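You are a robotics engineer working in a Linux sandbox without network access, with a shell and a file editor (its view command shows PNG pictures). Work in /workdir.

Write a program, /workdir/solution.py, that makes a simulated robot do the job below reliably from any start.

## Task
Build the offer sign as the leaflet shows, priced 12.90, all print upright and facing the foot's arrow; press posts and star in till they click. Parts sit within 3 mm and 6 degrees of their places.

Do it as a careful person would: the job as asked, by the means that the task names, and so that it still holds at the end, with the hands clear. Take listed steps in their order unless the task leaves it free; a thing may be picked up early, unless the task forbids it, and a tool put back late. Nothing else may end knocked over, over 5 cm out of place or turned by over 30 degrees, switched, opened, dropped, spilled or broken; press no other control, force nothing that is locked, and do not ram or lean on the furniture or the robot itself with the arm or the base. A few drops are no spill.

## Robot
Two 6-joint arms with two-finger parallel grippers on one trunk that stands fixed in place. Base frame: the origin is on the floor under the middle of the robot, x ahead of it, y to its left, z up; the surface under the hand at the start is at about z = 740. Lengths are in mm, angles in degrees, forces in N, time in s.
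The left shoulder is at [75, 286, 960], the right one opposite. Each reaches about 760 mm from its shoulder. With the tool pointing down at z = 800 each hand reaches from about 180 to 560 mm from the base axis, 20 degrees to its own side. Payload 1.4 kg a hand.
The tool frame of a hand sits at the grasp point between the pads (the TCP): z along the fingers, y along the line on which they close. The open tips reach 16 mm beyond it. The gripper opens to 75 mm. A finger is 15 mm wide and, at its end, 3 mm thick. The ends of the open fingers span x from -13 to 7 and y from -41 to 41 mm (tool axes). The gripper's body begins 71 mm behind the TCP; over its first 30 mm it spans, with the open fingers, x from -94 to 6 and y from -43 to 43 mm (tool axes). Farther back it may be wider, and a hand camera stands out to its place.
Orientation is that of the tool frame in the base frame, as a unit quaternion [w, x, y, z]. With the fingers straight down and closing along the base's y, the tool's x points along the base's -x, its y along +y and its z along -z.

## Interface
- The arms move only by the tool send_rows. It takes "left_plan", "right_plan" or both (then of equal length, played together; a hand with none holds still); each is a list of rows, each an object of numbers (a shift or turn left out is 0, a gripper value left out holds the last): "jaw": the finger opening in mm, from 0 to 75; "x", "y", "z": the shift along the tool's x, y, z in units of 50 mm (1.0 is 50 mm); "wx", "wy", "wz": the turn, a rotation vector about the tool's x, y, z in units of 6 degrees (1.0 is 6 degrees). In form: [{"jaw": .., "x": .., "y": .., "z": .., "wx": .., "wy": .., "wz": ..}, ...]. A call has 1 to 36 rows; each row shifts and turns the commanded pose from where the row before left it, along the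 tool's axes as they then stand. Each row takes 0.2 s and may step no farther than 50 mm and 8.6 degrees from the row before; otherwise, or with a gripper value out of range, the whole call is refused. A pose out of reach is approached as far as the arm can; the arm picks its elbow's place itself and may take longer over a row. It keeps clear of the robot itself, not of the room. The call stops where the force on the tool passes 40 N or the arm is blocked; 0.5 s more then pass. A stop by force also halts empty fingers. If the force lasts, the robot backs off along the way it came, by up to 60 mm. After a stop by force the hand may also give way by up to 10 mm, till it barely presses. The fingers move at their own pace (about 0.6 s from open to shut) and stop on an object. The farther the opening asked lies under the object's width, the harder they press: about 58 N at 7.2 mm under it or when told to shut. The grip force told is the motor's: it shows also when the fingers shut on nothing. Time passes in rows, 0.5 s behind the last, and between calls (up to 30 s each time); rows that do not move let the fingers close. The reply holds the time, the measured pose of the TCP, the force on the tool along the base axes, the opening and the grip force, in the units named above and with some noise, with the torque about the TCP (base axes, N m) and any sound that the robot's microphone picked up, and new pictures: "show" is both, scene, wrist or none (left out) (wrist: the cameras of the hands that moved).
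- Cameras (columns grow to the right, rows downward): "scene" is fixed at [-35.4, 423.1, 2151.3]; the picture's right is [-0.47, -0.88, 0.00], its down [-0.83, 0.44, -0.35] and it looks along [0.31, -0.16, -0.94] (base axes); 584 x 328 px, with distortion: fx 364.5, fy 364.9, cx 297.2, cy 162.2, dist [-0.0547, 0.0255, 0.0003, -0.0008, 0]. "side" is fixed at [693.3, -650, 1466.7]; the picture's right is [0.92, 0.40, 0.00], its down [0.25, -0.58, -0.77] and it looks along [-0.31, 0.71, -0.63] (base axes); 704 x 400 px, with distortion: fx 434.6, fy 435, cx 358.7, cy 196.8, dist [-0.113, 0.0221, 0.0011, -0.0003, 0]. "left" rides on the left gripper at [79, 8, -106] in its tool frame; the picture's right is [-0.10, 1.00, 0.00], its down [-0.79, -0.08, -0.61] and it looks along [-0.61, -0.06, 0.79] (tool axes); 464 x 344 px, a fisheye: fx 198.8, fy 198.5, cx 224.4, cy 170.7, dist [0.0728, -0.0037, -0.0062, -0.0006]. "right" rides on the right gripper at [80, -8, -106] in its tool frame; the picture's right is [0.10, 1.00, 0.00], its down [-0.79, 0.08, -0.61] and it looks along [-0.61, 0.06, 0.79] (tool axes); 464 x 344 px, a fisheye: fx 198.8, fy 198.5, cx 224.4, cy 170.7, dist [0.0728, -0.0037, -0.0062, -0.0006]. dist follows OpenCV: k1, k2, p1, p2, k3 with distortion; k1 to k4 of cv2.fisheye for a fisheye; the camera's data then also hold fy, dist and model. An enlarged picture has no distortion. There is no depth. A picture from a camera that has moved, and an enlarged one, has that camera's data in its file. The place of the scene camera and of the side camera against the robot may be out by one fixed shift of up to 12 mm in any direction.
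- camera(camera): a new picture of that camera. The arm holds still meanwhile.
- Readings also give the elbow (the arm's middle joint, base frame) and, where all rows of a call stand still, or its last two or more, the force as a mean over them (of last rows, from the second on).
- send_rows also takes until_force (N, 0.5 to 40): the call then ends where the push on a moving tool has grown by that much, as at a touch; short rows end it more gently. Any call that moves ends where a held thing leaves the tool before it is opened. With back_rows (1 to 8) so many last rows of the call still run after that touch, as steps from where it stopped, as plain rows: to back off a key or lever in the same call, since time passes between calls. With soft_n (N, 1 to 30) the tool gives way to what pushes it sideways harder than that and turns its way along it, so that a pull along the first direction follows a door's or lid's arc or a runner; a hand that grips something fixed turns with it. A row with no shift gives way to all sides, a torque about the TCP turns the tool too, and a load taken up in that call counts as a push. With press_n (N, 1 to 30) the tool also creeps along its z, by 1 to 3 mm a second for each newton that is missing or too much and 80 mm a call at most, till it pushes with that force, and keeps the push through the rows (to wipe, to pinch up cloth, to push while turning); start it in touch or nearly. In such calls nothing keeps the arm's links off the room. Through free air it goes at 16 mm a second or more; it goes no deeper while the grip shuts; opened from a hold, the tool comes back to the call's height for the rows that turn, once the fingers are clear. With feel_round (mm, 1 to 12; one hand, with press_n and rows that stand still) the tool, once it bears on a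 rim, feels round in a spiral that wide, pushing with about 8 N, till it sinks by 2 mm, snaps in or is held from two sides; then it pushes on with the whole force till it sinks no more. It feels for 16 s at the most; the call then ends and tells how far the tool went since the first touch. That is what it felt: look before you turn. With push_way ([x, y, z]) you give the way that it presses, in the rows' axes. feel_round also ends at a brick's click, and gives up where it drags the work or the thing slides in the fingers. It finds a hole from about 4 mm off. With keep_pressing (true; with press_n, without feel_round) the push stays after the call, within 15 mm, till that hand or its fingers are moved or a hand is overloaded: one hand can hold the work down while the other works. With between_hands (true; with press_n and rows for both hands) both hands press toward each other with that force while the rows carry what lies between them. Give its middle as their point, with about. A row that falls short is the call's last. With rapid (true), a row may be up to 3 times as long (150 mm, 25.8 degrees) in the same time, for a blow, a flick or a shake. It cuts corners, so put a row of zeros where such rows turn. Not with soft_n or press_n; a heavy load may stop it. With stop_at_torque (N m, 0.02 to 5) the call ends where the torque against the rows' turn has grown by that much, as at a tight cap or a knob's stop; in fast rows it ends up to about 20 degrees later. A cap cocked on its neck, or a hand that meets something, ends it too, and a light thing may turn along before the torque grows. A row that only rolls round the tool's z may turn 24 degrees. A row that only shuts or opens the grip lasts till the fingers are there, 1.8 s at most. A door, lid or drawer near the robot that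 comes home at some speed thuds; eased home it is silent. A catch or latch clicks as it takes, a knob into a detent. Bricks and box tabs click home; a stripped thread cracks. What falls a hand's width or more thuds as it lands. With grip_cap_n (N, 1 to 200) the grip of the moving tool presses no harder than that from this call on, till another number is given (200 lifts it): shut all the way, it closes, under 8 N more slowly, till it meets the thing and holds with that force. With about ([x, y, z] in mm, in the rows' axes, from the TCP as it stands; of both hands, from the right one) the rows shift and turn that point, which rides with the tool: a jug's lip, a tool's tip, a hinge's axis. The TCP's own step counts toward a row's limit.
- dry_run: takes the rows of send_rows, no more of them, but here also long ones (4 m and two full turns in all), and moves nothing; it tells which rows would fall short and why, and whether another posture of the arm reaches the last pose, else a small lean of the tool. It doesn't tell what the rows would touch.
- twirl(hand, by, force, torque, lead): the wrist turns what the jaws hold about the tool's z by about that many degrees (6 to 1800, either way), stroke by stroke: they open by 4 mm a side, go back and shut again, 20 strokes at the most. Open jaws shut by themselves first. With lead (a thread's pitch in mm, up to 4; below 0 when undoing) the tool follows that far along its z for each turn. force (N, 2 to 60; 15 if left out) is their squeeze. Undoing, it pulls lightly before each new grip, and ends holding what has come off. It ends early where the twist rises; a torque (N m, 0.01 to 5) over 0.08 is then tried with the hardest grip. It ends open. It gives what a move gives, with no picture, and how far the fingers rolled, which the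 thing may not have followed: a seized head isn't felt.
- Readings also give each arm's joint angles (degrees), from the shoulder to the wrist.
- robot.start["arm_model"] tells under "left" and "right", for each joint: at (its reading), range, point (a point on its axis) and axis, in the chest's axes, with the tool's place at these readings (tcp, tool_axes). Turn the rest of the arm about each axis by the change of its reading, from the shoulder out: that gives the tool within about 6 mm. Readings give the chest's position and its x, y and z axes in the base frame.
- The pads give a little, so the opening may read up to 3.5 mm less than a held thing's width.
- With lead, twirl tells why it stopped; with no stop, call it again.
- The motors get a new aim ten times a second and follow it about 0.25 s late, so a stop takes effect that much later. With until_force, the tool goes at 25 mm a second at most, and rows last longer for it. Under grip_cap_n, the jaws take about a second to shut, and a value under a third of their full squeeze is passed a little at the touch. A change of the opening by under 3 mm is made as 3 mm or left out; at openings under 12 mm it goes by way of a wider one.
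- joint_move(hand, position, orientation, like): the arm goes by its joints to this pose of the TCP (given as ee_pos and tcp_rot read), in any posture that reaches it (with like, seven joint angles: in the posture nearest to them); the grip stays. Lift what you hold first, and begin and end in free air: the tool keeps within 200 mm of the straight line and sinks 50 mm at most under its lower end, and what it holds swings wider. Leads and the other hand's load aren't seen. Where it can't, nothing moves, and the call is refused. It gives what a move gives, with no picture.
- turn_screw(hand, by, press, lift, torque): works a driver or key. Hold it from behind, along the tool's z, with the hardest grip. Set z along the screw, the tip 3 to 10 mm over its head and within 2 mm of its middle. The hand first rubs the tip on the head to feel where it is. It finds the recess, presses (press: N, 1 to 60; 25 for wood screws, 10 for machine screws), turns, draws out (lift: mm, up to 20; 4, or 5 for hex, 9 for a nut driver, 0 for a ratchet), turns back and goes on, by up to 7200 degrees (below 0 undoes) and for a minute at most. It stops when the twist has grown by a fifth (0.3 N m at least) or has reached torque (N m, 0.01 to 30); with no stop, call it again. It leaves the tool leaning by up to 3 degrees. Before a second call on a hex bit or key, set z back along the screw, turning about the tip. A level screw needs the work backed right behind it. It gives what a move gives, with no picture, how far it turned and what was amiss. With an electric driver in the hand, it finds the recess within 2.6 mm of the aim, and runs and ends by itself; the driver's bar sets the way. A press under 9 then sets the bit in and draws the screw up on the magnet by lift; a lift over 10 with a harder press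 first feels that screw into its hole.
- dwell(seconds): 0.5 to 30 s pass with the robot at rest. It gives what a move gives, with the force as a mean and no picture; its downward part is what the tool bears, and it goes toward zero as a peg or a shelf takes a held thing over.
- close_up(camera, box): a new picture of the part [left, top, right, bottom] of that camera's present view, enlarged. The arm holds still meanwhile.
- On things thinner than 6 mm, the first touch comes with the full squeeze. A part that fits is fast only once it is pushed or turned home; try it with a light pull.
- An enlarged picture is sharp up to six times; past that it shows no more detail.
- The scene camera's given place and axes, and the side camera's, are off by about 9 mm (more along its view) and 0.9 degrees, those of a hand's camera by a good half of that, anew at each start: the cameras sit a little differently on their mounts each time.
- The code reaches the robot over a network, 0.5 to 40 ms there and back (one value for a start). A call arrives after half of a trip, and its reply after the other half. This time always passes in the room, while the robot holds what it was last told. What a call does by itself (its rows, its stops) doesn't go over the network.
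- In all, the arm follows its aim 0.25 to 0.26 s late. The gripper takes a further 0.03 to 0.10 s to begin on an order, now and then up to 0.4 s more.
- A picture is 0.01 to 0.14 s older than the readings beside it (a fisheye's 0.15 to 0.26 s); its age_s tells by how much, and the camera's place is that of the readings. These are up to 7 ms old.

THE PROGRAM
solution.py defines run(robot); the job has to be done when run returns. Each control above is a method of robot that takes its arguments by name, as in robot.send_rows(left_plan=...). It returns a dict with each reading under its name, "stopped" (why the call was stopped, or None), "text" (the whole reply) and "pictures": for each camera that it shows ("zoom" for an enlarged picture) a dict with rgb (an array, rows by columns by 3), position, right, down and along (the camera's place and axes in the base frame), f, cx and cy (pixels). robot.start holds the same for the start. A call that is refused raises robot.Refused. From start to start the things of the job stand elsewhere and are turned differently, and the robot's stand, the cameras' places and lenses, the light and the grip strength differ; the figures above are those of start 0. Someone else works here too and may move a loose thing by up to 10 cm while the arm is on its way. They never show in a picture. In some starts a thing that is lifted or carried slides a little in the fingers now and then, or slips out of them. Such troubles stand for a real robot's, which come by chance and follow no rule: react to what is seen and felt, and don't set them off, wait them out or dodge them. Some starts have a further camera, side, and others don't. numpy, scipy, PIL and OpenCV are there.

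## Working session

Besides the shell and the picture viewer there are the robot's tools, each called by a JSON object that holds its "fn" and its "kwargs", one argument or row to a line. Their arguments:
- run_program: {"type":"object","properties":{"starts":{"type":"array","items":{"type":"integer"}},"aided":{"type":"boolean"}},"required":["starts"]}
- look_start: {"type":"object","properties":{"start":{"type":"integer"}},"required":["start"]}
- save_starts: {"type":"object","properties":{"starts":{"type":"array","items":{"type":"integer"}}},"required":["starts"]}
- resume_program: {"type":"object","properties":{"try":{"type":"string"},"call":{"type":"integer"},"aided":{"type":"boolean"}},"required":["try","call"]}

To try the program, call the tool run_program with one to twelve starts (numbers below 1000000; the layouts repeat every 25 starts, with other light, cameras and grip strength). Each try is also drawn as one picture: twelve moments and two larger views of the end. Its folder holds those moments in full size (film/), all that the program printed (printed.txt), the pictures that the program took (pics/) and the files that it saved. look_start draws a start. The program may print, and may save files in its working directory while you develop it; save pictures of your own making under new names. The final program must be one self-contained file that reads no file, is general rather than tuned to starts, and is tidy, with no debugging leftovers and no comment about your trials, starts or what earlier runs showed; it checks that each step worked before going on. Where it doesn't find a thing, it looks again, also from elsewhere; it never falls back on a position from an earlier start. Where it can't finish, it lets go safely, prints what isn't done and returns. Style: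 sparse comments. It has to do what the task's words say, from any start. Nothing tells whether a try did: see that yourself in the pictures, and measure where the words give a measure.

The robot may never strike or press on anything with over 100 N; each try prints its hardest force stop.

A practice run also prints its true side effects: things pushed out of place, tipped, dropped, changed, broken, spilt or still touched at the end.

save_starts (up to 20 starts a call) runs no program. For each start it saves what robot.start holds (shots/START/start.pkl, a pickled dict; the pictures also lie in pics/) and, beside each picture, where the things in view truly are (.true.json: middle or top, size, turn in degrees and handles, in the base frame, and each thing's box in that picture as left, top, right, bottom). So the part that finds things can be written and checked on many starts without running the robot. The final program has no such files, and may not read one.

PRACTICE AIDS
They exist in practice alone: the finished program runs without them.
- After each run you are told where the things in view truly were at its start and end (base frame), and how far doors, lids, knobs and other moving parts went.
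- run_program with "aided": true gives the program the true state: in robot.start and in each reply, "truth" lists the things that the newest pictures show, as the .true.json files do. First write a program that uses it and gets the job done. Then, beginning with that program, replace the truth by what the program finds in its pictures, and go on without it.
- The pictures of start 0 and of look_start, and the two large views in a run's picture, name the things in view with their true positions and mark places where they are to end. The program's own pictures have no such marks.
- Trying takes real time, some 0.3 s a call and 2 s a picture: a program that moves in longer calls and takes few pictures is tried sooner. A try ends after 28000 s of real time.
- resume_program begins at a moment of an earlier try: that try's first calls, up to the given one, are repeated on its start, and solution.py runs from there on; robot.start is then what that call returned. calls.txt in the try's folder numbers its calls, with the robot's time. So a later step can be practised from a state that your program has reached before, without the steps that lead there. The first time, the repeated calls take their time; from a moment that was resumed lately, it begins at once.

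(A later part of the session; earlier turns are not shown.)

```bash
cd /workdir; cat src/i_build.py
```

```text
# ---------------------------------------------------------------- the job

TRIES = 4
IN_HAND, SLIP = np.array([1.5, 0.25, 1.5, 0.3, 1.0, 0.3]), np.array([2.5, 0.1, 2.5, 0.1, 2, 0.1])


class Builder(Stock):
    def look(self, eyes, points, *subjects, guesses=(), doubt=None, least=0.25, tag=''):
        """Fits what these cameras see round the points, provided that each group of subjects is there.

        guesses: other places to try for the first subject; doubt: makes it less sure unless it has the least support at once."""
        jobs, thing = [(self.picture(eye, points), self.things) for eye in eyes], subjects[0][0]
        before = thing.local
        for tries, least in ((500, least), (2500, 0.25)):
            trials = []
            for k, thing.local in enumerate((before, *guesses)):
                fit = self.fit(jobs, tries)
                lost = [group[0] for group in subjects if fit.support(*group) < least or fit.weakest(*group) < 0.12]
                if not lost:
                    trials.append((fit.evidence(thing) - 0.3 * fit.state @ fit.state - 4 * (k > 0), fit, fit.state))
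                if not guesses: trace(fit, tag)
                fit.undo()
            if trials:
                _, fit, state = max(trials, key=lambda trial: trial[0])
                fit.move(state)
                if guesses: trace(fit, tag); log('    guesses', np.array([t[0] for t in trials]))
                return fit.accept()
            thing.local = before
            if guesses: trace(fit, tag + '_lost')
            for arm in eyes:
                self.belief.loosen(arm.hand, 2 * PLAY)
            if doubt:
                doubt()
        raise Trouble(f'the {lost[0].name} is not where it was')

    def shake(self, step, sigmas, keep=1.0):
        """Allows for a part's play between the pads."""
        grip = step.way.grip
        self.belief.loosen(step.part, in_axes(grip, sigmas), keep, apply(inv(step.part.local), PAD))

    def precarious(self, step):
        """Whether a part that is held has slid to the fingertips, or has swung round."""
        hold = inv(step.part.local)
        return not pinches(step.part.shape, hold @ shift(z=-3)) or norm(delta(step.way.grip, hold)[3:]) > 15

    def check_grip(self, step, eyes, points, *subjects, tag=''):
        """Looks how a part sits in the hand, as it may have slid."""
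        part, arm = step.part, step.way.arm
        if arm.opening < 2:
            raise Trouble(f'the {part.name} has slipped out')
        down = -arm.hand.pose[2, :3] * [1, 0, 1]
        slides = [slid * down for slid in range(8, 70, 8)] + [slid * EX for slid in (-24, -12, 12, 24) if slid * down[0] > -6]
        guesses = [M for M in (shift(*d) @ part.local for d in slides) if pinches(part.shape, inv(M) @ shift(z=6))]

        def doubt():
            guesses.extend([turn(y=swing, about=PAD) @ M for M in [part.local] + guesses[:8] for swing in (-30, -15, 15, 30)])
            self.shake(step, 2 * SLIP)

        self.shake(step, SLIP)
        self.look(eyes, np.r_[points, outline(part), outline(part) - 20 * EZ], [part], *subjects,
                  guesses=guesses, doubt=doubt, least=0.4, tag=tag)
        log('in hand', delta(inv(step.way.grip), part.local))

    def grasp(self, arm, thing, grip, width, sideways=False):
        """Shuts the hand on a thing, at a pose given in the thing's axes."""
        def goal(back=0):
            return backed(thing.pose @ grip, back, sideways)

        def doubt():
            self.belief.loosen(thing, 3 * (SEATED if thing.parent or thing in self.fallen else LOOSE))

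        if self.other(arm).held is not thing:
            self.park(self.other(arm))
        self.travel(arm, np.clip(arm.posture(clear_of(thing, goal(), 40, sideways)), LOW, HIGH), jaw=width + SPARE)
        self.belief.loosen(thing, WOBBLE * (thing.shape is TILE))
        self.look([arm], around(apply(goal(), PAD), 110), self.family([f for f in thing.chain() if f in self.things][-1]), tag='near')
        self.glide(arm, goal(24), rest=3)
        self.look([arm], around(apply(goal(), PAD), 50), [thing], doubt=doubt, least=0.4, tag='close')
        self.settle(arm, goal(24), 2.5, PAD, 3)
        self.glide(arm, goal(), 6, free=False)
        if self.settle(arm, goal(), 1.2, PAD, 3) > 4:
            self.settle(arm, goal(), 3, PAD, 4)
        log('grasp miss', delta(goal(), arm.hand.pose))
        self.touched = thing
        arm.hold(3, jaw=0)
        log('shut', arm.opening, delta(goal(), arm.hand.pose))
        if not -2.7 < arm.opening - width < 3.5:
            raise Trouble(f'the {thing.name} is not between the fingers')

    def release(self, arm, thing, extra, sideways):
        """Opens the fingers and draws them off the thing that they are on."""
        arm.weight = 0.0
        arm.relax()
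        G = arm.hand.pose
        if arm.held.parent is arm.hand:
            arm.held.attach(None)
        arm.held = None
        arm.hold(3, jaw=min(arm.opening + extra, 75))
        self.settle(arm, G, 3, PAD, 2)
        goal = clear_of(thing, G, 30, sideways)
        self.glide(arm, goal, 8, free=False, rest=2)
        self.settle(arm, goal, 6, PAD, 3)

    def leave(self, arm, handle=None):
        """Lets go of a thing that lies on the table."""
        thing, pivot = arm.held, apply(inv(arm.held.local), PAD)
        try:
            self.release(arm, handle.thing if handle else thing, SPARE, bool(handle and handle.sideways))
        finally:
            if thing.parent is None:
                thing.local = laid(thing.shape, thing.pose)
                self.belief.loosen(thing, in_axes(inv(thing.pose), (5, 5, 0, 0, 0, 3)), 0, pivot)
        self.glide(arm, shift(z=40) @ arm.hand.pose, rest=3)
        self.look([arm], outline(*self.family(thing)), self.family(thing), tag='left')
        log(thing.name, 'at', planar(thing.pose), truths().get('sign foot', [{}])[0].get('centre'))

    def drag(self, arm, handle, path):
        """Slides the foot along a path."""
        foot = self.foot
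        self.grasp(arm, handle.thing, handle.grip, handle.width, handle.sideways)
        foot.attach(arm.hand)
        arm.held = foot
        for attempt in range(3):
            path = path if attempt == 0 else slide(planar(foot.pose), planar(path[-1]))
            q = arm.posture(path @ inv(foot.local))
            strains = np.array([sliding_strain(arm, *a) for a in zip(q, path, path[1:])])
            arm.bear(0.7 * strains[0], 4, 0)
            arm.play(q[1:], (1 + GIVE) * strains, 2)
            arm.relax()
            log('drag', planar(foot.pose), planar(path[-1]), 'tilt %.1f z %.1f' % (tilt_of(foot.pose), foot.pose[2, 3]), arm.force)
            if effort(planar(foot.pose), planar(path[-1])) < 8:
                break
        self.leave(arm, handle)

    def place_foot(self):
        """Slides the foot to where the steps that are left can be done."""
        foot = self.foot
        loose = [self.rail] * (self.rail.parent is None)
        things = self.without(*self.family(foot), *loose)
        for _ in range(7):
            holds = handles(self, foot, [post for post in self.posts if post in self.fast])
            outlook = Outlook(self, loose)
            path = outlook.better_path(holds, things)
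            log('foot goal', None if path is None else planar(path[-1]))
            if loose:
                self.clear_way(foot.pose[None] if path is None else path)
            if path is None:
                break
            arm, handle, count = best_stroke(self, path, holds, things + loose)
            if arm is None:
                raise Trouble('the foot is out of reach')
            log('stroke', arm.side, count, len(path), handle.thing.name, 'w%.2f' % handle.worth)
            self.drag(arm, handle, path[:count])
        outlook = Outlook(self, [])
        outlook.total(outlook.exact, foot.pose[None], np.zeros(1))

    def clear_way(self, path):
        """Lays the rail aside if it is in the way of the foot or of the work round it."""
        rail, step = self.rail, self.steps[-2]
        swept, last = ([Frame('foot', M, FOOT) for M in poses] for poses in (path[::-2], path[-1:]))
        distances = np.minimum(ground(swept, self.table, 99), ground(last, self.table, 99) - 20)
        sign = [Frame(f.name, path[-1] @ shift(z=-TABLE) @ f.pose, f.shape) for f in step.built]
        if ground_gaps(rail.pose, RAIL, distances) > 12 and all(step.takes(self, arm, sign)[0].max() >= min(
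                step.takes(self, arm, [])[0].max() - 2, 8) for arm in self.arms):
            return
        places = flats(np.array(list(itertools.product(range(220, 700, 20), range(-500, 560, 20), range(0, 360, 20)))))
        gap = ground_gaps(places, RAIL, np.minimum(distances - 5, ground(self.without(rail), self.table, 0)))
        places, gap = places[gap > 15], gap[gap > 15]
        options = []
        for arm in [arm for arm in self.arms if not arm.held]:
            taking, takes = step.takes(self, arm, self.without(rail))
            for k in np.argsort(-taking)[:3]:
                grip = step.kind.grips[k]
                q = arm.posture(np.stack([places @ grip, shift(z=40) @ places @ grip], axis=1))
                merit = taking[k] + ease(room(q).min(1)) + np.minimum(gap, 60) / 8 - 0.2 * np.arccos(-grip[2, 2]) / DEG
                merit -= np.abs(q[:, 0] - arm.posture(rail.pose @ takes[k])).sum(1) / 100
                for i in np.argsort(-merit)[:20]:
                    space = self.clearance(arm, q[i], 40, things=self.without(rail) + sign, alone=True).min()
                    options.append(Way(merit[i] + leeway(space / 2), arm, k, takes[k], grip, places[i], None, 0))
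        way = max(options, key=lambda way: way.merit, default=None)
        if way is None or not np.isfinite(way.merit):
            raise Trouble('there is no room to lay the rail aside')
        log('rail to', planar(way.seat), way.arm.side, way.merit)
        self.pick(step, way)
        self.travel(way.arm, way.arm.posture(shift(z=25) @ way.seat @ inv(rail.local)))
        self.check_grip(step, [way.arm], outline(rail), tag='aside')
        self.glide(way.arm, shift(z=-3) @ way.seat @ inv(rail.local), 6, free=False)
        self.leave(way.arm)

    def lose(self, part):
        part.attach(None)
        self.things = self.without(part)
        self.fallen.add(part)

    def pick(self, step, way):
        """Takes a part from where it is, be it from the other hand."""
        part, (_, arm, _, take, grip, *_) = step.part, way
        giver = self.other(arm)
        try:
            self.grasp(arm, part, take, width_in(grip, step.kind.size), step.sideways or way.seat is None)
        except Trouble:
            step.misses += 1
            if step.misses > 1 and giver.held is not part:
                self.lose(part)
            raise
        rise = 45 if room(arm.posture(shift(z=45) @ arm.hand.pose)) > 0 else step.rise
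        top, off = part.pose[2, 3] + rise, delta(take, inv(part.pose) @ arm.hand.pose) * [1, 0, 1, 0, 1, 0]
        step.way, part.parent, part.local, arm.held = way, arm.hand, inv(grip @ nudge(off)), part
        self.shake(step, IN_HAND, keep=0)
        if giver.held is part:
            arm.weight = step.kind.weight
            self.release(giver, part, SPARE, True)
            return self.check_grip(step, self.arms, outline(part), tag='passed')
        if step.entered:
            return
        arm.weight, upright = step.kind.weight, arm.hand.pose
        arm.bear(0, 2, 0)
        for _ in range(3):
            self.glide(arm, shift(z=rise) @ upright, 6, free=False, rest=3)
            log('lifted', arm.opening)
            self.check_grip(step, [arm], outline(part), tag='held')
            if part.pose[2, 3] > top - 9:
                return
            rise += top - part.pose[2, 3]
        raise Trouble(f'the {part.name} does not come up')

    def choose(self, step):
        offers = {arm: step.takes(self, arm, self.without(step.part)) for arm in self.arms}
        way = step.best(self, self.foot.pose, offers, self.without(step.part, *self.family(self.foot)))
        if way:
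            p = apply(way.grip, PAD)
            log("==", step.part.name, way.arm.side, 'm%.0f x%.0f z%.0f yaw%.0f p%.0f r%.0f s%.0f' % (way.merit, p[0], p[2], np.degrees(np.arctan2(-way.grip[0, 1], way.grip[1, 1])), np.degrees(np.arccos(-way.grip[2, 2])), norm(delta(way.take, way.grip)[3:]), way.short), way.corner)
        return way

    def host(self, step):
        """What a part goes into, and its seat in that thing's axes."""
        host = self.cassette if step.kind is TILE_KIND else self.rail if step.kind is STAR_KIND else self.foot
        return host, inv(self.seats.get(host, np.eye(4))) @ step.way.seat

    def mouth(self, step):
        """The part's pose as its end is level with the mouth that it enters."""
        host, seat = self.host(step)
        return host.pose @ seat @ shift(z=step.depth)

    def over(self, step, height, aside=1.0, lean=1.0, twist=0.0, x=0.0):
        """The hand's pose that holds the part over its mouth."""
        swing = shift(x) @ turn(z=twist, about=step.corner())
        return self.mouth(step) @ swing @ leaned(step.kind, step.way.corner, height, aside, lean) @ inv(step.part.local)

    def tip(self, step):
        """How far the leading corner is beyond the two walls that it is to meet, and how deep in the mouth."""
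        signs = step.way.corner
        return (apply(inv(self.mouth(step)) @ step.part.pose, step.corner()) - step.corner()) * np.r_[signs + (signs == 0), -1]

    def depth(self, step):
        return -delta(self.mouth(step), step.part.pose)[2]

    def watch(self, step):
        """Brings the other hand's camera to bear on the mouth; tells the cameras that see it and the points to look at."""
        arm, watcher = step.way.arm, self.other(step.way.arm)
        half = np.maximum(step.part.shape.boxes[0][1] * [1, 1, 0], 18) + 12
        points = apply(self.mouth(step), half * np.array(list(itertools.product((-1, 1), repeat=3))))
        busy = arm.posture(np.array([self.over(step, step.way.short - step.depth, 0, 0), self.over(step, 0)]))
        side = arm.hand.pose[:3, 1] * [1, 1, 0]
        return [arm] + [watcher] * self.face(watcher, points, [side + 0.55 * EZ, -side + 0.55 * EZ], busy), points

    def hover(self, step, eyes, points, height, tolerance):
        """Brings the part's leading corner to a place over the mouth, by sight."""
        arm, part = step.way.arm, step.part
        for _ in range(3):
            tip = apply(part.local, step.corner())
            self.glide(arm, self.over(step, height), 5, free=False)
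            miss = self.settle(arm, self.over(step, height), tolerance / 2, tip, 5)
            arm.hold(2)
            before = self.tip(step)
            self.look(eyes, np.r_[points, around(apply(arm.hand.pose, tip), 10)], [part],
                      doubt=lambda: self.shake(step, 2 * SLIP), least=0.4, tag='mouth')
            off = apply(arm.hand.pose, tip) - apply(self.over(step, height), tip)
            log('hover', height, 'miss %.1f' % miss, 'seen', self.tip(step) - before, 'at', self.tip(step), 'hand', delta(inv(step.way.grip), part.local))
            if norm(off[:2]) < tolerance:
                break

    def guide(self, step, *stages):
        """Leads the part through stages: rows, height, share of the way aside and of the lean, twist, pull to each wall, push down."""
        arm, M = step.way.arm, self.mouth(step)
        rows = np.concatenate([np.linspace(a[1:], b[1:], b[0] + 1)[1:] for a, b in zip(stages, stages[1:])])
        G = np.array([self.over(step, *row[:4]) for row in rows])
        q, tip = arm.posture(G), spread(G @ step.part.local, step.corner()[None] * rows[-1, 2])[:, 0]
        forces = np.c_[rows[:, 4:6] * step.way.corner, -rows[:, 6]] @ M[:3, :3].T
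        arm.play(q, arm.strain(forces, tip, q=q))
        log('  guide', *['%g' % v for v in stages[-1][1:]], self.tip(step), delta(M, step.part.pose)[3:])
        return self.tip(step)

    def enter(self, step):
        """Sets the leading corner into the mouth, draws it to the walls and stands the part up; tells if it went in."""
        above = (0, 6, 1, 1, 0, 0, 0, 0)
        if not step.kind.lean[1]:
            tip = self.guide(step, above, (6, -5, 1, 1, 0, 0, 0, 0), (5, -5, 0, 1, 0, 0.8, 0, 0), (8, -8, 0, 0, 0, 0.8, 0, 1))
            return self.depth(step) > 4.5 and np.abs(tip[:2]).max() < 5
        stage, pull = (2, -3, 1, 1, 0, 0, 0, 1.5), np.array([1.0, 1.0])
        tip = self.guide(step, above, (6, -3, 1, 1, 0, 0, 0, 0), stage)
        for _ in range(3):
            if tip[2] < -3 or tip[:2].max() > 4 or np.any(tip[:2] < -4 - np.array(step.kind.aside)):
                return False
            lightly, firmly = (5, -2, 0, 1, 0, *pull, 0.3), (3, -6, 0, 1, 0, *pull, 2)
            tip, stage = self.guide(step, stage, lightly, firmly), firmly
            if tip[2] > 3:
                break
            pull += 0.8 * (tip[:2] < 0)
        if np.abs(tip[:2]).max() > 4.5:
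            return False
        tip = self.guide(step, stage, (8, -7, 0, 0, 0, 0.8, 0.8, 2.5))
        for twist in (2, -2):
            if tip[2] < 5:
                tip = self.guide(step, *[(4, -8, 0, 0, t, 0.6, 0.6, 2) for t in (0, twist, 0)])
        return tip[2] > 5 and np.abs(tip[:2]).max() < 5

    def insert(self, step):
        """Carries the part to its mouth and starts it in; tells the cameras that watch, or none if it needs a new grip."""
        arm, (x, height) = step.way.arm, step.lane[0]
        self.travel(arm, np.clip(arm.posture(self.over(step, height, x=x)), LOW - 2, HIGH + 2))
        eyes, points = self.watch(step)
        for attempt in range(4):
            self.check_grip(step, eyes, points, self.family(self.foot), tag='hover')
            if self.precarious(step):
                return []
            if len(step.lane) > 1:
                for x, height in step.lane[attempt > 0:]:
                    self.glide(arm, self.over(step, height, x=x), 5, free=False)
                    self.settle(arm, self.over(step, height, x=x), 2, tries=3)
                self.hover(step, eyes, points, height - 4, 2)
            self.hover(step, eyes, points, 6, 1.5)
            if self.enter(step):
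                return eyes
            arm.relax()
            self.glide(arm, shift(z=20) @ arm.hand.pose, 5, free=False, rest=3)
        raise Trouble(f'the {step.part.name} does not go in')

    def lower(self, step):
        """Takes the part down as far as the hand can, and presses it till it clicks if it is to."""
        arm, part, short = step.way.arm, step.part, step.way.short
        start, end = -self.depth(step), short - step.depth
        self.guide(step, (0, start, 0, 0, 0, 0, 0, 1), (3 + int(abs(end - start) / 6), end, 0, 0, 0, 0, 0, 0.5),
                   (3, end, 0, 0, 0, 0, 0, 0 if short else 3))
        for force in (8, 13, 17, 20, 23, 26) if step.kind.clicks else ():
            strain = arm.strain(-force * EZ, part.pose[:3, 3])
            if part in self.fast or not arm.can_bear(strain) or gaps(*arm.balls(arm.q + strain), [STAND], floor=0)[0] < -5:
                break
            arm.bear(strain, 3, 2)
            step.pressed += force == 23
            log('press', force, strain, part in self.fast)
        if step.pressed > 1 and part not in self.fast:
            self.tug(step)

    def tug(self, step):
        """Tries with a light pull whether a part is fast that was not heard to click."""
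        arm = step.way.arm
        arm.relax()
        before = self.depth(step)
        arm.bear(arm.strain(6 * EZ, step.part.pose[:3, 3]), 3, 3)
        log('tug', before, self.depth(step))
        if self.depth(step) > before - 4:
            self.fast.add(step.part)
        arm.bear(arm.strain(-3 * EZ, step.part.pose[:3, 3]), 4, 2)

    def let_go(self, step):
        part, (host, _) = step.part, self.host(step)
        step.entered, step.allowed = True, np.all(step.seats == step.way.seat, axis=(1, 2))
        self.seats[part] = step.way.seat
        try:
            self.release(step.way.arm, part, 12, step.sideways)
        finally:
            if part.parent is None:
                part.attach(host)
                self.belief.loosen(part, SEATED, keep=0)

    def seated(self, step, eyes):
        """Looks whether a part that was let go has come down on its seat."""
        part, (_, seat) = step.part, self.host(step)
        guesses = [seat @ shift(z=z) for z in np.arange(delta(seat, part.local)[2], 2, -5)] * (part not in self.fast)
        part.local = seat
        self.belief.loosen(part, SEATED / 8 if part in self.fast else SEATED + [0, 0, 0.7, 0, 0, 0] + WOBBLE * (part.shape is TILE), keep=0)
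        self.look(eyes, outline(part), [part], guesses=guesses, doubt=lambda: self.belief.loosen(part, 4 * SEATED), tag='seated')
        off = delta(self.foot.pose @ step.way.seat, part.pose)
        log('seated', off, delta(seat, part.local))
        return part in self.fast if step.kind.clicks else min(off[2], delta(seat, part.local)[2] + 1) < 2.5 and norm(off[3:]) < 5.5
```

```bash
cd /workdir; cat src/j_rescue.py; cat ex/e7.py
```

```text
class Job(Builder):
    def which_way(self, step, views):
        """The turn of a part's frame that fits these views best, and whether that is sure."""
        part, before, trials = step.part, step.part.local, []
        scene = self.things + self.hands()
        for T in step.kind.turns:
            part.local, belief = before @ T, Belief()
            belief.loosen(part, (2.5, 2.5, 2.5, 2, 2, 2), pivot=middle_of(part.shape))
            fit = Fit(belief, [(view, [part]) for view in views], scene)
            match = max(step.mark.match(view, part.pose, scene) for view in views) if step.mark else 0
            trials.append((fit.evidence(part) + 100 * max(match - 0.6, 0), match, T))
        log('  which way', np.array([t[0] for t in trials]), np.array([100 * t[1] for t in trials]))
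        (score, match, T), *others = sorted(trials, key=lambda trial: -trial[0])
        part.local = before
        return T, all(match > max(other[1] + 0.15, 0.55) if step.mark else score > other[0] + 4 for other in others)

    def check_print(self, step):
        """Looks from either side which way round a part stands; if that stays open, it is settled in the hand."""
        part, points = step.part, outline(step.part)
        for way in ((0, -1, 1.2), (0, 1, 1.2), (0.4, -1, 0.8)):
            arm = self.visit(points, part.pose[:3, :3] @ way)
            if arm:
                self.look([arm], points, self.family(part.chain()[-1]), tag='print')
                T, sure = self.which_way(step, [self.picture(arm, points)])
                if sure:
                    part.local = part.local @ T
                    return
        self.fallen.add(part)

    def places(self, step):
        """Where a part may stand inside other things: each with its parent and its pose there."""
        places = [self.homes[step.part]] if step.part in self.homes else []
        if step.way and step.way.corner is not None:
            host, seat = self.host(step)
            places += [(host, seat @ shift(z=z)) for z in np.arange(0, step.depth, 5)]
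        return places

    def close_in(self, hull, part):
        """Adds near views of where the part seems to lie to the hull, and returns them."""
        views, points = [], outline(part)
        for arm, way in itertools.product(sorted(self.arms, key=lambda arm: norm(arm.base[:3, 3] - points.mean(0))),
                                          ((0, 0, 1), (-0.5, 0.9, 1), (-0.5, -0.9, 1))):
            if len(views) < 3 and self.face(arm, points, [way]):
                self.register(self.panorama(arm), 500)
                views.append(self.picture(arm, np.r_[points + 20, points - 20]).freeze())
                hull.add(views[-1], self.without(part) + self.hands())
        for arm in self.arms:
            self.park(arm)
        return views

    def hunt(self, step):
        """Finds a part that has fallen."""
        part, hull = step.part, Hull(step.part.shape, self.things, self.table)
        for view in itertools.chain(self.overview(), *map(self.tour, self.arms)):
            hull.add(view.freeze(), self.things + self.hands())
        found = sorted(map(hull.rest, hull.seeds()), key=lambda f: -f[0])
        places = [(hull.rate((parent.pose @ local)[None])[0], parent, local) for parent, local in self.places(step)]
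        score, parent, local = max(places, key=lambda place: place[0], default=(-1, None, None))
        log('hunt', part.name, ['%.2f' % f[0] for f in found], 'place %.2f' % score); keep(self, hull, 'far')
        self.things = self.things + [part]
        if score > max(found[0][0] - 0.1, 0.25):
            part.parent, part.local = parent, local
            self.belief.loosen(part, 2 * SEATED, keep=0)
            step.entered = parent not in self.blocks
            return self.fallen.discard(part)
        step.entered = False
        for part.local in [local for score, local in found[:3] if score > 0]:
            views = self.close_in(hull, part)
            score, part.local = hull.rest(apply(part.local, middle_of(part.shape))[:2])
            keep(self, hull, 'near')
            if not views:
                continue
            part.local = part.local @ self.which_way(step, views)[0]
            self.belief.loosen(part, (2.5, 2.5, 2.5, 2, 2, 2), 0, middle_of(part.shape))
            fit = self.fit([(view, [part]) for view in views]); trace(fit, 'found')
            support = fit.support(part)
            log('found', '%.2f %.2f' % (score, support), apply(part.pose, middle_of(part.shape)), 'up', 10 * part.pose[2, :3], 'true', [t['centre'] for n, T in truths().items() for t in T if part.name.split()[-1] in n and norm(apply(part.pose, middle_of(part.shape)) - t['centre']) < 60])
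            if score > -0.1 and support > 0.35:
                if np.all(np.abs(delta(laid(part.shape, part.local), part.local)) < 2.5):
                    part.local = laid(part.shape, part.local)
                return self.belief.loosen(part, (2, 2, 2, 1, 1, 1), 0, middle_of(part.shape))
        self.lose(part)
        raise Trouble(f'the {part.name} has fallen and is not to be found')

    def rake(self, part, holds):
        """Draws a fallen part along under the shut fingertips."""
        arm, touch, move = best_raking(self, part, holds)
        self.park(self.other(arm))
        self.travel(arm, arm.posture(shift(z=40) @ part.pose @ touch), jaw=0)
        self.look([arm], outline(part), [part], doubt=lambda: self.belief.loosen(part, 6 * SEATED), tag='rake')
        self.glide(arm, shift(z=10) @ part.pose @ touch, 8, rest=2)
        self.settle(arm, shift(z=10) @ part.pose @ touch, 2, PAD, 3)
        self.glide(arm, part.pose @ touch, 5, free=False)
        self.lose(part)
        arm.bear(arm.strain(-5 * EZ, arm.hand.pose[:3, 3]), 3, 2)
        path = many(lambda t: shift(*t * move) @ arm.hand.pose, np.linspace(0, 1, int(norm(move) / 6) + 1)[1:])
        q = arm.posture(path)
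        arm.play(q, arm.strain(3 * move / norm(move) - 5 * EZ, path[:, :3, 3], q=q), 2)
        log('raked', delta(path[-1], arm.hand.pose))
        arm.relax()
        self.glide(arm, shift(z=40) @ arm.hand.pose, 8, free=False)

    def identify(self, step):
        """Shows a part to the other hand's camera, side by side, till it is sure which way round it is held."""
        part, arm, shown = step.part, step.way.arm, []
        watcher, face = self.other(arm), step.mark.corner if step.mark else np.eye(4)
        toward = np.array([-0.4, -arm.mirror[0], 0.6])
        sides = [-(part.local @ T @ face)[:3, 1] for T in step.kind.turns]
        for side in sides if len(sides) > 1 else ():
            if any(side @ other > 0.7 for other in shown):
                continue
            shown.append(side)
            self.park(watcher)
            q = self.stations(arm)
            H = arm.links(q)[-1]
            merit = H[:, :3, :3] @ side @ toward - np.abs(H[:, 1, 3]) / 1000 - np.abs(q - arm.q).sum(1) / 2000
            self.travel(arm, *q[np.argsort(-merit)[:4]])
            if self.face(watcher, outline(part), [arm.hand.pose[:3, :3] @ side]):
                self.check_grip(step, self.arms, outline(part), tag='show')
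                T, sure = self.which_way(step, [self.picture(eye, outline(part)) for eye in self.arms])
                part.local, step.way = part.local @ T, step.way._replace(grip=inv(T) @ step.way.grip)
                self.shake(step, IN_HAND, keep=0)
                if sure:
                    break
        else:
            if len(sides) > 1:
                raise Trouble(f'it is not clear which way round the {part.name} is')
        self.fallen.discard(part)

    def regrip(self, step):
        """Gets a part, however it lies or is held, into a grip that it can be put in with."""
        part, relay = step.part, Relay(self, step)
        if part.parent not in self.hands():
            way = relay.lift(self.arms)
            for _ in range(3):
                if part.parent is None and (way is None or way.merit < -25 or step.misses > 2):
                    self.rake(part, relay.holds)
                    self.hunt(step)
                    way, step.misses = relay.lift(self.arms), 0
            if way is None:
                raise Trouble(f'no hand can take up the {part.name}')
            log('== lift', way.arm.side, way.index, 'm%.0f' % way.merit, 'tilt %.0f' % (180 - tilt_of(part.pose @ way.take)))
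            self.pick(step, way)
        if part in self.fallen:
            self.identify(step)
        for _ in range(4):
            arm, (index, off) = step.way.arm, relay.nearest(inv(part.local))
            step.way = step.way._replace(index=index, grip=relay.holds[index])
            log('  holds', arm.side, index, 'off %.1f' % off, 'direct %.0f' % relay.direct[arm][index], 'value %.0f' % relay.values[arm][index])
            if off < 12 and not self.precarious(step) and relay.direct[arm][index] >= relay.values[arm][index] - 5 > -np.inf:
                return
            meeting = relay.meeting(arm)
            if meeting is None:
                return
            log('== pass', meeting[1].arm.side, meeting[1].index, 'm%.0f' % meeting[1].merit)
            self.park(self.other(arm))
            self.travel(arm, meeting[0])
            self.check_grip(step, [arm], outline(part), tag='offer')
            self.pick(step, meeting[1])

    def do(self, step):
        for _ in range(3):
            if step.part in self.fallen or step.part.parent in self.hands() and self.precarious(step):
                self.regrip(step)
            way = self.choose(step)
            for remedy in (self.place_foot, lambda: self.regrip(step))[::-1 if step.part.parent in self.hands() else 1]:
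                if way is None or way.merit < 0:
                    remedy()
                    way = self.choose(step)
            if way is None:
                raise Trouble(f'no hand can bring the {step.part.name} to its seat')
            if way.arm.held is step.part:
                step.way = way
            else:
                self.pick(step, way)
            eyes = self.watch(step)[0] if step.entered else self.insert(step)
            if eyes:
                self.lower(step)
                self.let_go(step)
                step.done = self.seated(step, eyes)
            if step.done:
                return
        raise Trouble(f'the {step.part.name} does not go home')

    def retreat(self, arm):
        """Takes a hand, with the part that it may hold, out of whatever it is at."""
        arm.relax()
        step = next((step for step in self.steps if step.part is arm.held), None)
        if arm.held is self.foot:
            self.leave(arm)
        elif step and arm.opening < 2:
            self.lose(arm.held)
            arm.held, arm.weight = None, 0.0
        elif step and step.way.corner is not None and self.depth(step) > min(0.6 * step.depth, 30) and norm(self.tip(step)[:2]) < 6:
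            self.let_go(step)
        elif not arm.held and self.clearance(arm, arm.q)[0] < 10:
            arm.hold(3, jaw=min(arm.opening + 12, 75))
        for _ in range(8):
            if self.clearance(arm, arm.q, load=arm.load(), alone=bool(arm.held))[0] < 15:
                G = arm.hand.pose
                inward = (arm.base - G)[:3, 3] * [1, 1, 0]
                ways = [EZ, 0.7 * (EZ + inward / norm(inward)), -G[:3, 2]][:3 - bool(arm.held)]
                ways = np.array([[shift(*d * way) @ G for d in (12, 25)] for way in ways])
                free = [self.clearance(arm, q, load=arm.load()).sum() + 5 * min(room(q[1]), 0) for q in arm.posture(ways)]
                self.glide(arm, ways[np.argmax(free), 1], 8, free=False)

    def persist(self, action, *arguments):
        for attempt in range(TRIES):
            try:
                if attempt:
                    for arm in sorted(self.arms, key=lambda arm: bool(arm.held)):
                        self.retreat(arm)
                    self.take_stock()
                for step in self.steps:
                    if step.part not in self.things:
                        self.hunt(step)
                return action(*arguments)
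            except (Trouble, self.robot.Refused) as trouble:
                log('TROUBLE', trouble)
                if attempt == TRIES - 1:
                    raise

    def put_down(self, arm):
        """Sets what a hand holds on a free piece of the table, as low as it can lie."""
        part, count = arm.held, 4000
        sides = np.array([laid(part.shape, pose(R=R)) for R in SIDES])[self.rng.integers(24, size=count)]
        places = flats(self.rng.uniform((250, -400, 0), (650, 450, 360), (count, 3))) @ shift(z=-TABLE) @ sides
        q = arm.posture(np.stack([shift(z=z) @ places @ inv(part.local) for z in (2, 30)], axis=1))
        fit = (room(q).min(1) > 3) & (inset(self.table, places[:, :3, 3]) > 120)
        places, q = places[fit], q[fit]
        merit = gaps(*arm.balls(q[:, 0], load=arm.load()), self.without(part), 30, 0) - 0.1 * spread(places, middle_of(part.shape)[None])[:, 0, 2]
        best = np.argmax(merit + 5 * np.minimum(self.clearance(arm, q[:, 0], alone=True), 3))
        self.park(self.other(arm))
        self.travel(arm, q[best, 1])
        self.glide(arm, shift(z=-2) @ places[best] @ inv(part.local), 6, free=False, rest=3)
        self.release(arm, part, SPARE, True)
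        self.fallen.add(part)

    def build(self):
        self.persist(self.survey)
        self.list_steps(self.persist(self.read_tiles))
        for step in self.steps:
            if step.mark and step.kind is not TILE_KIND:
                self.persist(self.check_print, step)
        self.persist(self.take_stock)
        self.persist(self.place_foot)
        for step in self.steps:
            self.persist(self.do, step)

    def withdraw(self):
        """Leaves both hands empty and clear of the work."""
        for action, arm in itertools.product((self.retreat, self.put_down, self.park), self.arms):
            try:
                if arm.held or action != self.put_down:
                    action(arm)
            except (Trouble, self.robot.Refused) as trouble:
                print('While leaving off:', trouble)
FEET={0:(600,-85),1:(463,50),2:(467,113),3:(529,158),4:(549,43),5:(340,16),6:(546,-121),7:(535,142),8:(487,-2),9:(540,65),10:(545,202),11:(421,118),12:(723,-119)}
DROPS={0:[0,3,8],2:[3,10],4:[3,7,10],5:[2,9],6:[2,5],7:[3,8,10],10:[1,2,10],11:[0,8,7]}
_insert=Job.insert
def insert(self,step):
    k=self.steps.index(step)
    if k in DBG.get('drops',[]):
        DBG['drops'].remove(k); arm,(x,height)=step.way.arm,step.lane[0]
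        arm.resync(); path=self.route(arm,np.clip(arm.posture(self.over(step,height,x=x)),LOW-2,HIGH+2),margin=10)
        Q=np.vstack([arm.q,path]); Q=np.concatenate([np.linspace(a,b,2+int(np.abs(b-a).max())) for a,b in zip(Q,Q[1:])])
        rng=np.random.default_rng(int(DBG['t'])); n=int(len(Q)*rng.uniform(0.2,0.75))
        arm.follow(Q[1:n+2],rest=2); say('DROP',step.part.name,arm.hand.pose[:3,3])
        arm.hold(3,jaw=arm.opening+8); arm.hold(4); arm.hold(3,jaw=0)
        raise Trouble('dropped on purpose')
    return _insert(self,step)
Job.insert=insert
def run(robot):
    j=None
    try:
        if 'CKS' in globals():
            j,e=resumed(robot); j.figures=e['figs']
        else:
            j=Job(robot); j.survey(); j.figures=j.persist(j.read_tiles); j.list_steps(j.figures)
            s=min(FEET,key=lambda s:norm(j.foot.pose[:2,3]-FEET[s])); DBG['drops']=DROPS.get(s,[])
            for st in j.steps:
                if st.mark and st.kind is not TILE_KIND: j.persist(j.check_print,st)
            log('unsure',[p.name for p in j.fallen]); j.fallen.clear()
            checkpoint(j,'survey',dict(figs=j.figures))
        if not getattr(j,'placed',0): j.take_stock(); j.persist(j.place_foot); j.placed=1
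        for k,st in enumerate(j.steps):
            if not st.done: checkpoint(j,'step%d'%k,dict(figs=j.figures)); j.persist(j.do,st)
        say('DONE')
    except (Trouble,robot.Refused) as e: say('GAVE UP',e)
    except Exception: say(traceback.format_exc()[-400:])
    try: j.withdraw()
    except Exception: say(traceback.format_exc()[-400:])
```

```bash
cd /workdir; cat src/e_arm.py
```

```text
# ---------------------------------------------------------------- the arms

LINKS = [((0, 0, 0), 2), ((20, 0, 0), 1), ((0, 0, 264), 1), ((-60, 0, 245), 1), ((0, 0, 74), 0), ((0, 0, 0), 2)]
GRASP_POINT = shift(44, 0, 166.5)
LOW, HIGH = np.array([-100, -70, 27, -85, -84, -115]), np.array([100, 110, 160, 85, 84, 115])
STIFFNESS = np.array([80, 80, 80, 10, 10, 10]) * DEG
FRICTION = np.array([0.3, 0.75, 0.45, 0.5, 0.5, 0.35])
GIVE = np.array([0.08, 0.09, 0.05, 0.06, 0.06, 0.06])  # the share of a joint's strain that the motor does not read
JOINT_DOUBT = (0.5, 1.0, 1.0, 2.5, 1.6, 3.0)
PLAY = np.array([1.0, 1.0, 1.0, 0.3, 0.3, 0.25])


def spin(axis, angles):
    M = np.tile(np.eye(4), np.shape(angles) + (1, 1))
    i, j = (axis + 1) % 3, (axis + 2) % 3
    M[..., i, i] = M[..., j, j] = np.cos(angles * DEG)
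    M[..., j, i], M[..., i, j] = np.sin(angles * DEG), -np.sin(angles * DEG)
    return M


def forward(base, q):
    """The poses of the six links and of the tool, for one posture or many."""
    poses = [base]
    for k, (offset, axis) in enumerate(LINKS):
        poses.append(poses[-1] @ shift(*offset) @ spin(axis, q[..., k]))
    return poses[1:] + [poses[-1] @ GRASP_POINT]


def inverse(base, G):
    """The posture for one tool pose or many; out of reach, the elbow comes out below its range."""
    W = inv(base) @ G @ inv(GRASP_POINT)
    heading = np.arctan2(W[..., 1, 3], W[..., 0, 3]) / DEG
    W = spin(2, -heading) @ W
    lean = np.arctan2(W[..., 0, 2], W[..., 2, 2]) % (2 * np.pi)
    out, up = W[..., 0, 3] - 20 - 74 * np.sin(lean), W[..., 2, 3] - 74 * np.cos(lean)
    upper, lower = 264, np.hypot(60, 245)
    bend = np.arccos(np.clip((out ** 2 + up ** 2 - upper ** 2 - lower ** 2) / (2 * upper * lower), -1, 1))
    shoulder = np.arctan2(out, up) - np.arctan2(lower * np.sin(bend), upper + lower * np.cos(bend))
    elbow = bend + np.arctan2(60, 245)
    wrist = lean - shoulder - elbow, -np.arcsin(W[..., 1, 2]), np.arctan2(W[..., 1, 0], W[..., 1, 1])
    return np.stack([heading * DEG, shoulder, elbow, *wrist], axis=-1) / DEG


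def sag(q):
    """How far the joints give under the arm's weight beyond what the motors read."""
    a = q * DEG
    lean = a[..., 1:4].sum(-1)
    return np.stack([0 * lean, 0.65 * np.sin(a[..., 1]), 0 * lean, 0.85 * np.sin(lean),
                     0.3 * np.sin(a[..., 4]) * np.cos(lean), 0 * lean], axis=-1)


def room(q):
    """Degrees left to the nearest joint limit."""
    return np.minimum(q - LOW, HIGH - q).min(-1)


def beads(a, b, radius, gap=None):
    count = int(np.ceil(norm(np.subtract(b, a)) / (gap or radius))) + 1
    return np.c_[np.linspace(a, b, count), np.full(count, radius)]


@functools.lru_cache(64)
def hand_beads(opening):
    """Balls that fill the hand, in the tool's axes."""
    rows = [(14, -8, 1.8), (8, -12, 2.2), (1, -17, 2.8), (-7, -24, 3.5), (-16, -32, 5), (-27, -44, 7.5), (-40, -66, 10.5), (-54, -92, 13)]
    balls = [beads((-44, 0, -105), (-44, 0, -165), 31), beads((-82, 0, -100), (-82, 0, -115), 17),
             beads((0, 0, -118), (75, 0, -118), 9, 14), [(88, 4, -118, 19), (88, -4, -118, 19)]]
    for side in (1, -1):
        for z, back, r in rows:
            y = side * (opening / 2 + r + np.clip(-z / 9 - 1, 0, 3))
            balls.append(beads((5.5 - r, y, z), (back + r, y, z), r, max(1.5 * r, 5.5)))
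        for y in np.linspace(6, max(opening / 2 + 10, 28), 3):
            balls.append(beads((-9, side * y, -77), (-79, side * y, -77), 17, 24))
    return np.concatenate(balls)


SHOULDER = beads((0, 0, 0), (0, 0, 90), 48)
LINK_BEADS = {1: beads((0, 0, 130), (0, 0, 264), 44), 2: beads((-45, 0, 20), (-60, 0, 245), 42),
              3: np.array([(0, 0, 30, 45), (-45, 0, 45, 36), (-50, 0, 74, 38)], float)}


@functools.cache
def part_beads(shape):
    balls = []
    for middle, half in shape.boxes:
        r = min(half.min(), 12)
        axes = [np.linspace(r - h, h - r, int(np.ceil((h - r) / 7)) + 1) for h in half]
        balls += [(*(middle + p), r) for p in itertools.product(*axes)]
    return np.array(balls)


def read_pose(reply, side):
    w, x, y, z = reply[side + '_tcp_rot']
    return pose(reply[side + '_ee_pos'], Rotation.from_quat([x, y, z, w]).as_matrix())


def camera_pose(picture):
    axes = np.array([picture['right'], picture['down'], picture['along']], float).T
    return pose(picture['position'], Rotation.from_matrix(axes).as_matrix())


class Arm:
    """One arm: its readings, the chain of frames that tells where the hand truly is, and its motion."""

    def __init__(self, cell, side):
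        self.cell, self.side, self.held, self.weight = cell, side, None, 0.0
        self.mirror = np.array([1, 1, 1, 1, 1, 1] if side == 'left' else [-1, 1, 1, 1, -1, -1])
        start, belief = cell.robot.start, cell.belief
        chest = pose(start['chest position'], np.array(start['chest axes'], float).T)
        self.base = chest @ shift(*start['arm_model'][side]['point'][0][:2])
        self.root, self.joints = Frame('root', self.base), []
        belief.loosen(self.root, (11, 5, 5, 0, 0, 0))
        for (offset, axis), doubt in zip(LINKS, JOINT_DOUBT):
            self.joints.append(Frame('joint', shift(*offset), parent=([self.root] + self.joints)[-1]))
            belief.loosen(self.joints[-1], np.eye(6)[3 + axis] * doubt)
        self.hand = Frame('hand', GRASP_POINT, PALM, self.joints[-1])
        self.fingers = [Frame('finger', np.eye(4), shape, self.hand) for shape in FINGERS]
        self.body = [self.hand, *self.fingers] + [Frame('limb', np.eye(4), *limb) for limb in zip(LIMBS, self.joints[1:])]
        self.aim = read_pose(start, side)
        self.lens = start['pictures'][side]
        self.camera = Frame(side, inv(self.aim) @ camera_pose(self.lens), parent=self.hand)
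        belief.loosen(self.camera, (4, 4, 4, 0.4, 0.4, 0.4))
        self.q, self.angles, self.bias, self.lost = np.zeros(6), np.zeros(6), np.zeros(6), True
        self.read(start)

    def read(self, reply):
        self.reading = read_pose(reply, self.side)
        self.opening, self.force = reply[self.side + '_gripper_width'], np.array(reply[self.side + '_ft_force'])
        q = inverse(self.base, self.reading)
        travel = max(np.abs(q - self.q).max() - 0.25, 0)
        self.q = q
        angles = q + sag(q) - (0 if self.lost else GIVE * (self.lead() - self.bias))
        for joint, (_, axis), change in zip(self.joints, LINKS, angles - self.angles):
            joint.local = joint.local @ spin(axis, change)
        self.angles = angles
        keep = np.exp(-travel / 20)
        self.hand.local = blend(GRASP_POINT, self.hand.local, keep)
        self.cell.belief.loosen(self.hand, PLAY * np.sqrt(1 - keep ** 2), keep)
        for finger, side in zip(self.fingers, (1, -1)):
            finger.local = shift(y=side * self.opening / 2)

    def offsets(self):
        return np.array([rotvec(joint.local[:3, :3] @ spin(axis, -angle)[:3, :3])[axis]
                         for joint, (_, axis), angle in zip(self.joints, LINKS, self.q + sag(self.q))])

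    def links(self, q):
        poses = forward(self.root.local, q + sag(q) + self.offsets())
        return poses[:6] + [poses[5] @ self.hand.local]

    def posture(self, G):
        """The readings at which the hand truly lies at G."""
        q = inverse(self.root.local, G @ inv(self.hand.local) @ GRASP_POINT) - self.offsets()
        return q - sag(q)

    def balls(self, q, opening=None, load=None, shoulder=False):
        """Middles and radii of balls that fill the arm, and a load (shape, pose in the hand), in each posture."""
        groups = {**LINK_BEADS, 6: hand_beads(self.opening if opening is None else opening)}
        if shoulder:
            groups[1] = np.r_[SHOULDER, groups[1]]
        if load:
            balls = part_beads(load[0])
            groups[6] = np.r_[groups[6], np.c_[apply(load[1], balls[:, :3]), balls[:, 3]]]
        links = self.links(np.atleast_2d(q))
        middles = [spread(links[k], balls) for k, balls in groups.items()]
        return np.concatenate(middles, axis=1).astype(np.float32), np.concatenate([b[:, 3] for b in groups.values()])

    def load(self):
        return (self.held.shape, self.held.local) if self.held else None

    def lead(self):
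        return inverse(self.base, self.aim) - self.q

    def strain(self, force, point, torque=(0, 0, 0), q=None):
        """How far the aim must lead each joint for the hand to exert a force at a point."""
        links = self.links(self.q if q is None else q)
        return np.stack([(M[..., :3, axis] * (cross(point - M[..., :3, 3], np.asarray(force, float)) / 1000 + torque)).sum(-1)
                         for M, (_, axis) in zip(links, LINKS)], axis=-1) / STIFFNESS

    def hang(self, q):
        """How far the aim must lead for the arm and its load to rest in a posture."""
        if not self.weight:
            return self.bias
        middle = spread(self.links(q)[-1] @ self.held.local, self.held.shape.boxes[0][0][None])[..., 0, :]
        return self.bias + self.strain(self.weight * EZ, middle, q=q)

    def at_rest(self):
        return forward(self.base, np.clip(self.q + self.hang(self.q), LOW - 2, HIGH + 2))[-1]

    def resync(self):
        """Rows go on from the commanded pose; a joint move to where the hand is makes that pose known."""
        self.aim = self.at_rest()
        x, y, z, w = Rotation.from_matrix(self.aim[:3, :3]).as_quat()
        try:
            self.cell.call('joint_move', hand=self.side, position=self.aim[:3, 3].tolist(), orientation=[w, x, y, z])
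        except self.cell.robot.Refused:
            self.aim = self.reading
        self.lost = False

    def send(self, aims, jaw=None):
        """Plays joint aims, one to a row; the jaws move once the hand is under way."""
        if self.lost:
            self.resync()
        rows, units = [], np.array([50, 50, 50, 6, 6, 6])
        for goal in forward(self.base, np.clip(aims, LOW - [0, 0, 2.5, 2.5, 2.5, 2.5], HIGH + 2.5))[-1]:
            d = delta(self.aim, goal)
            for left in range(int(max(norm(d[:3]) / 48, norm(d[3:]) / 8.3)) + 1, 0, -1):
                d = np.round(delta(self.aim, goal) / left / units, 3)
                rows.append(dict(zip(('x', 'y', 'z', 'wx', 'wy', 'wz'), d.tolist())))
                self.aim = self.aim @ nudge(d * units)
        if jaw is not None:
            rows[(len(rows) - 1) // 3]['jaw'] = float(jaw)
        for k in range(0, len(rows), 36):
            reply = self.cell.call('send_rows', **{self.side + '_plan': rows[k:k + 36]})
            short = max(map(float, re.findall(r'short by ([\d.]+) mm', reply['text'])), default=0)
            self.lost = bool(reply['stopped']) or short > 0
            if self.lost:
                self.aim = self.at_rest()
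            if reply['stopped'] or short > 15 or self.lost and k + 36 < len(rows) or 'the other arm' in reply['text']:
                raise Trouble(f"the {self.side} arm was stopped: {reply['stopped'] or 'out of reach'}")

    def hold(self, rows=1, jaw=None):
        self.send([self.q + self.lead()] * rows, jaw)

    def play(self, points, strains=0, rest=1, jaw=None):
        """Goes through joint readings, one to a row; the aim leads by the joints' friction and by these strains."""
        leads = [np.clip(self.lead() - self.hang(self.q), -FRICTION, FRICTION)]
        for change in np.diff(points, axis=0, prepend=[self.q]):
            leads.append(np.clip(leads[-1] + 3 * change, -FRICTION, FRICTION))
        aims = list(points + self.hang(points) + leads[1:] + strains)
        self.send(aims + aims[-1:] * rest, jaw)
        return leads[-1]

    def follow(self, path, speed=32.0, rest=1, jaw=None, free=True):
        """Goes through joint readings, easing in and out; in free air it learns how far the joints hang."""
        Q = np.vstack([self.q, path])
        Q = np.concatenate([np.linspace(a, b, 2 + int(np.abs(b - a).max()))[k > 0:] for k, (a, b) in enumerate(zip(Q, Q[1:]))])
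        tips = forward(self.base, Q)[-1][:, :3, 3]
        lengths = np.maximum(np.linalg.norm(np.diff(tips, axis=0), axis=1), 5 * np.abs(np.diff(Q, axis=0)).max(1))
        way = np.r_[0, np.cumsum(lengths + 1e-6)]
        count = int(way[-1] / speed + np.sqrt(way[-1] / 12)) + 1
        pace = np.minimum(np.minimum(np.arange(count) + 1, count - np.arange(count)), 4)
        points = np.stack([np.interp(np.cumsum(pace) / pace.sum() * way[-1], way, Q[:, k]) for k in range(6)], axis=1)
        lead = self.play(points, 0, rest, jaw)
        moved = free * (np.abs(lead) > 0.99 * FRICTION) & (np.abs(Q[-1] - Q[0]) > 1.5)
        self.bias = np.clip(self.bias + np.clip(0.5 * (Q[-1] - self.q), -1, 1) * moved, -4, 4)

    def bear(self, strain, rows=3, rest=1):
        """Brings the aim's lead to this strain, from where the joints now stand."""
        aims = list(np.linspace(self.q + self.lead(), self.q + self.hang(self.q) + strain, rows + 1)[1:])
        self.send(aims + aims[-1:] * rest)

    def can_bear(self, strain):
        """An aim that leads by more than this is taken for a blocked arm."""
        here, there = forward(self.base, np.array([self.q, self.q + strain]))[-1]
        return np.abs(strain).max() < 12.4 and norm((there - here)[:3, 3]) < 105

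    def relax(self):
        self.bear(0, 2 + int(np.abs(self.lead()).max() / 4))
        self.bear(0, 1)
```

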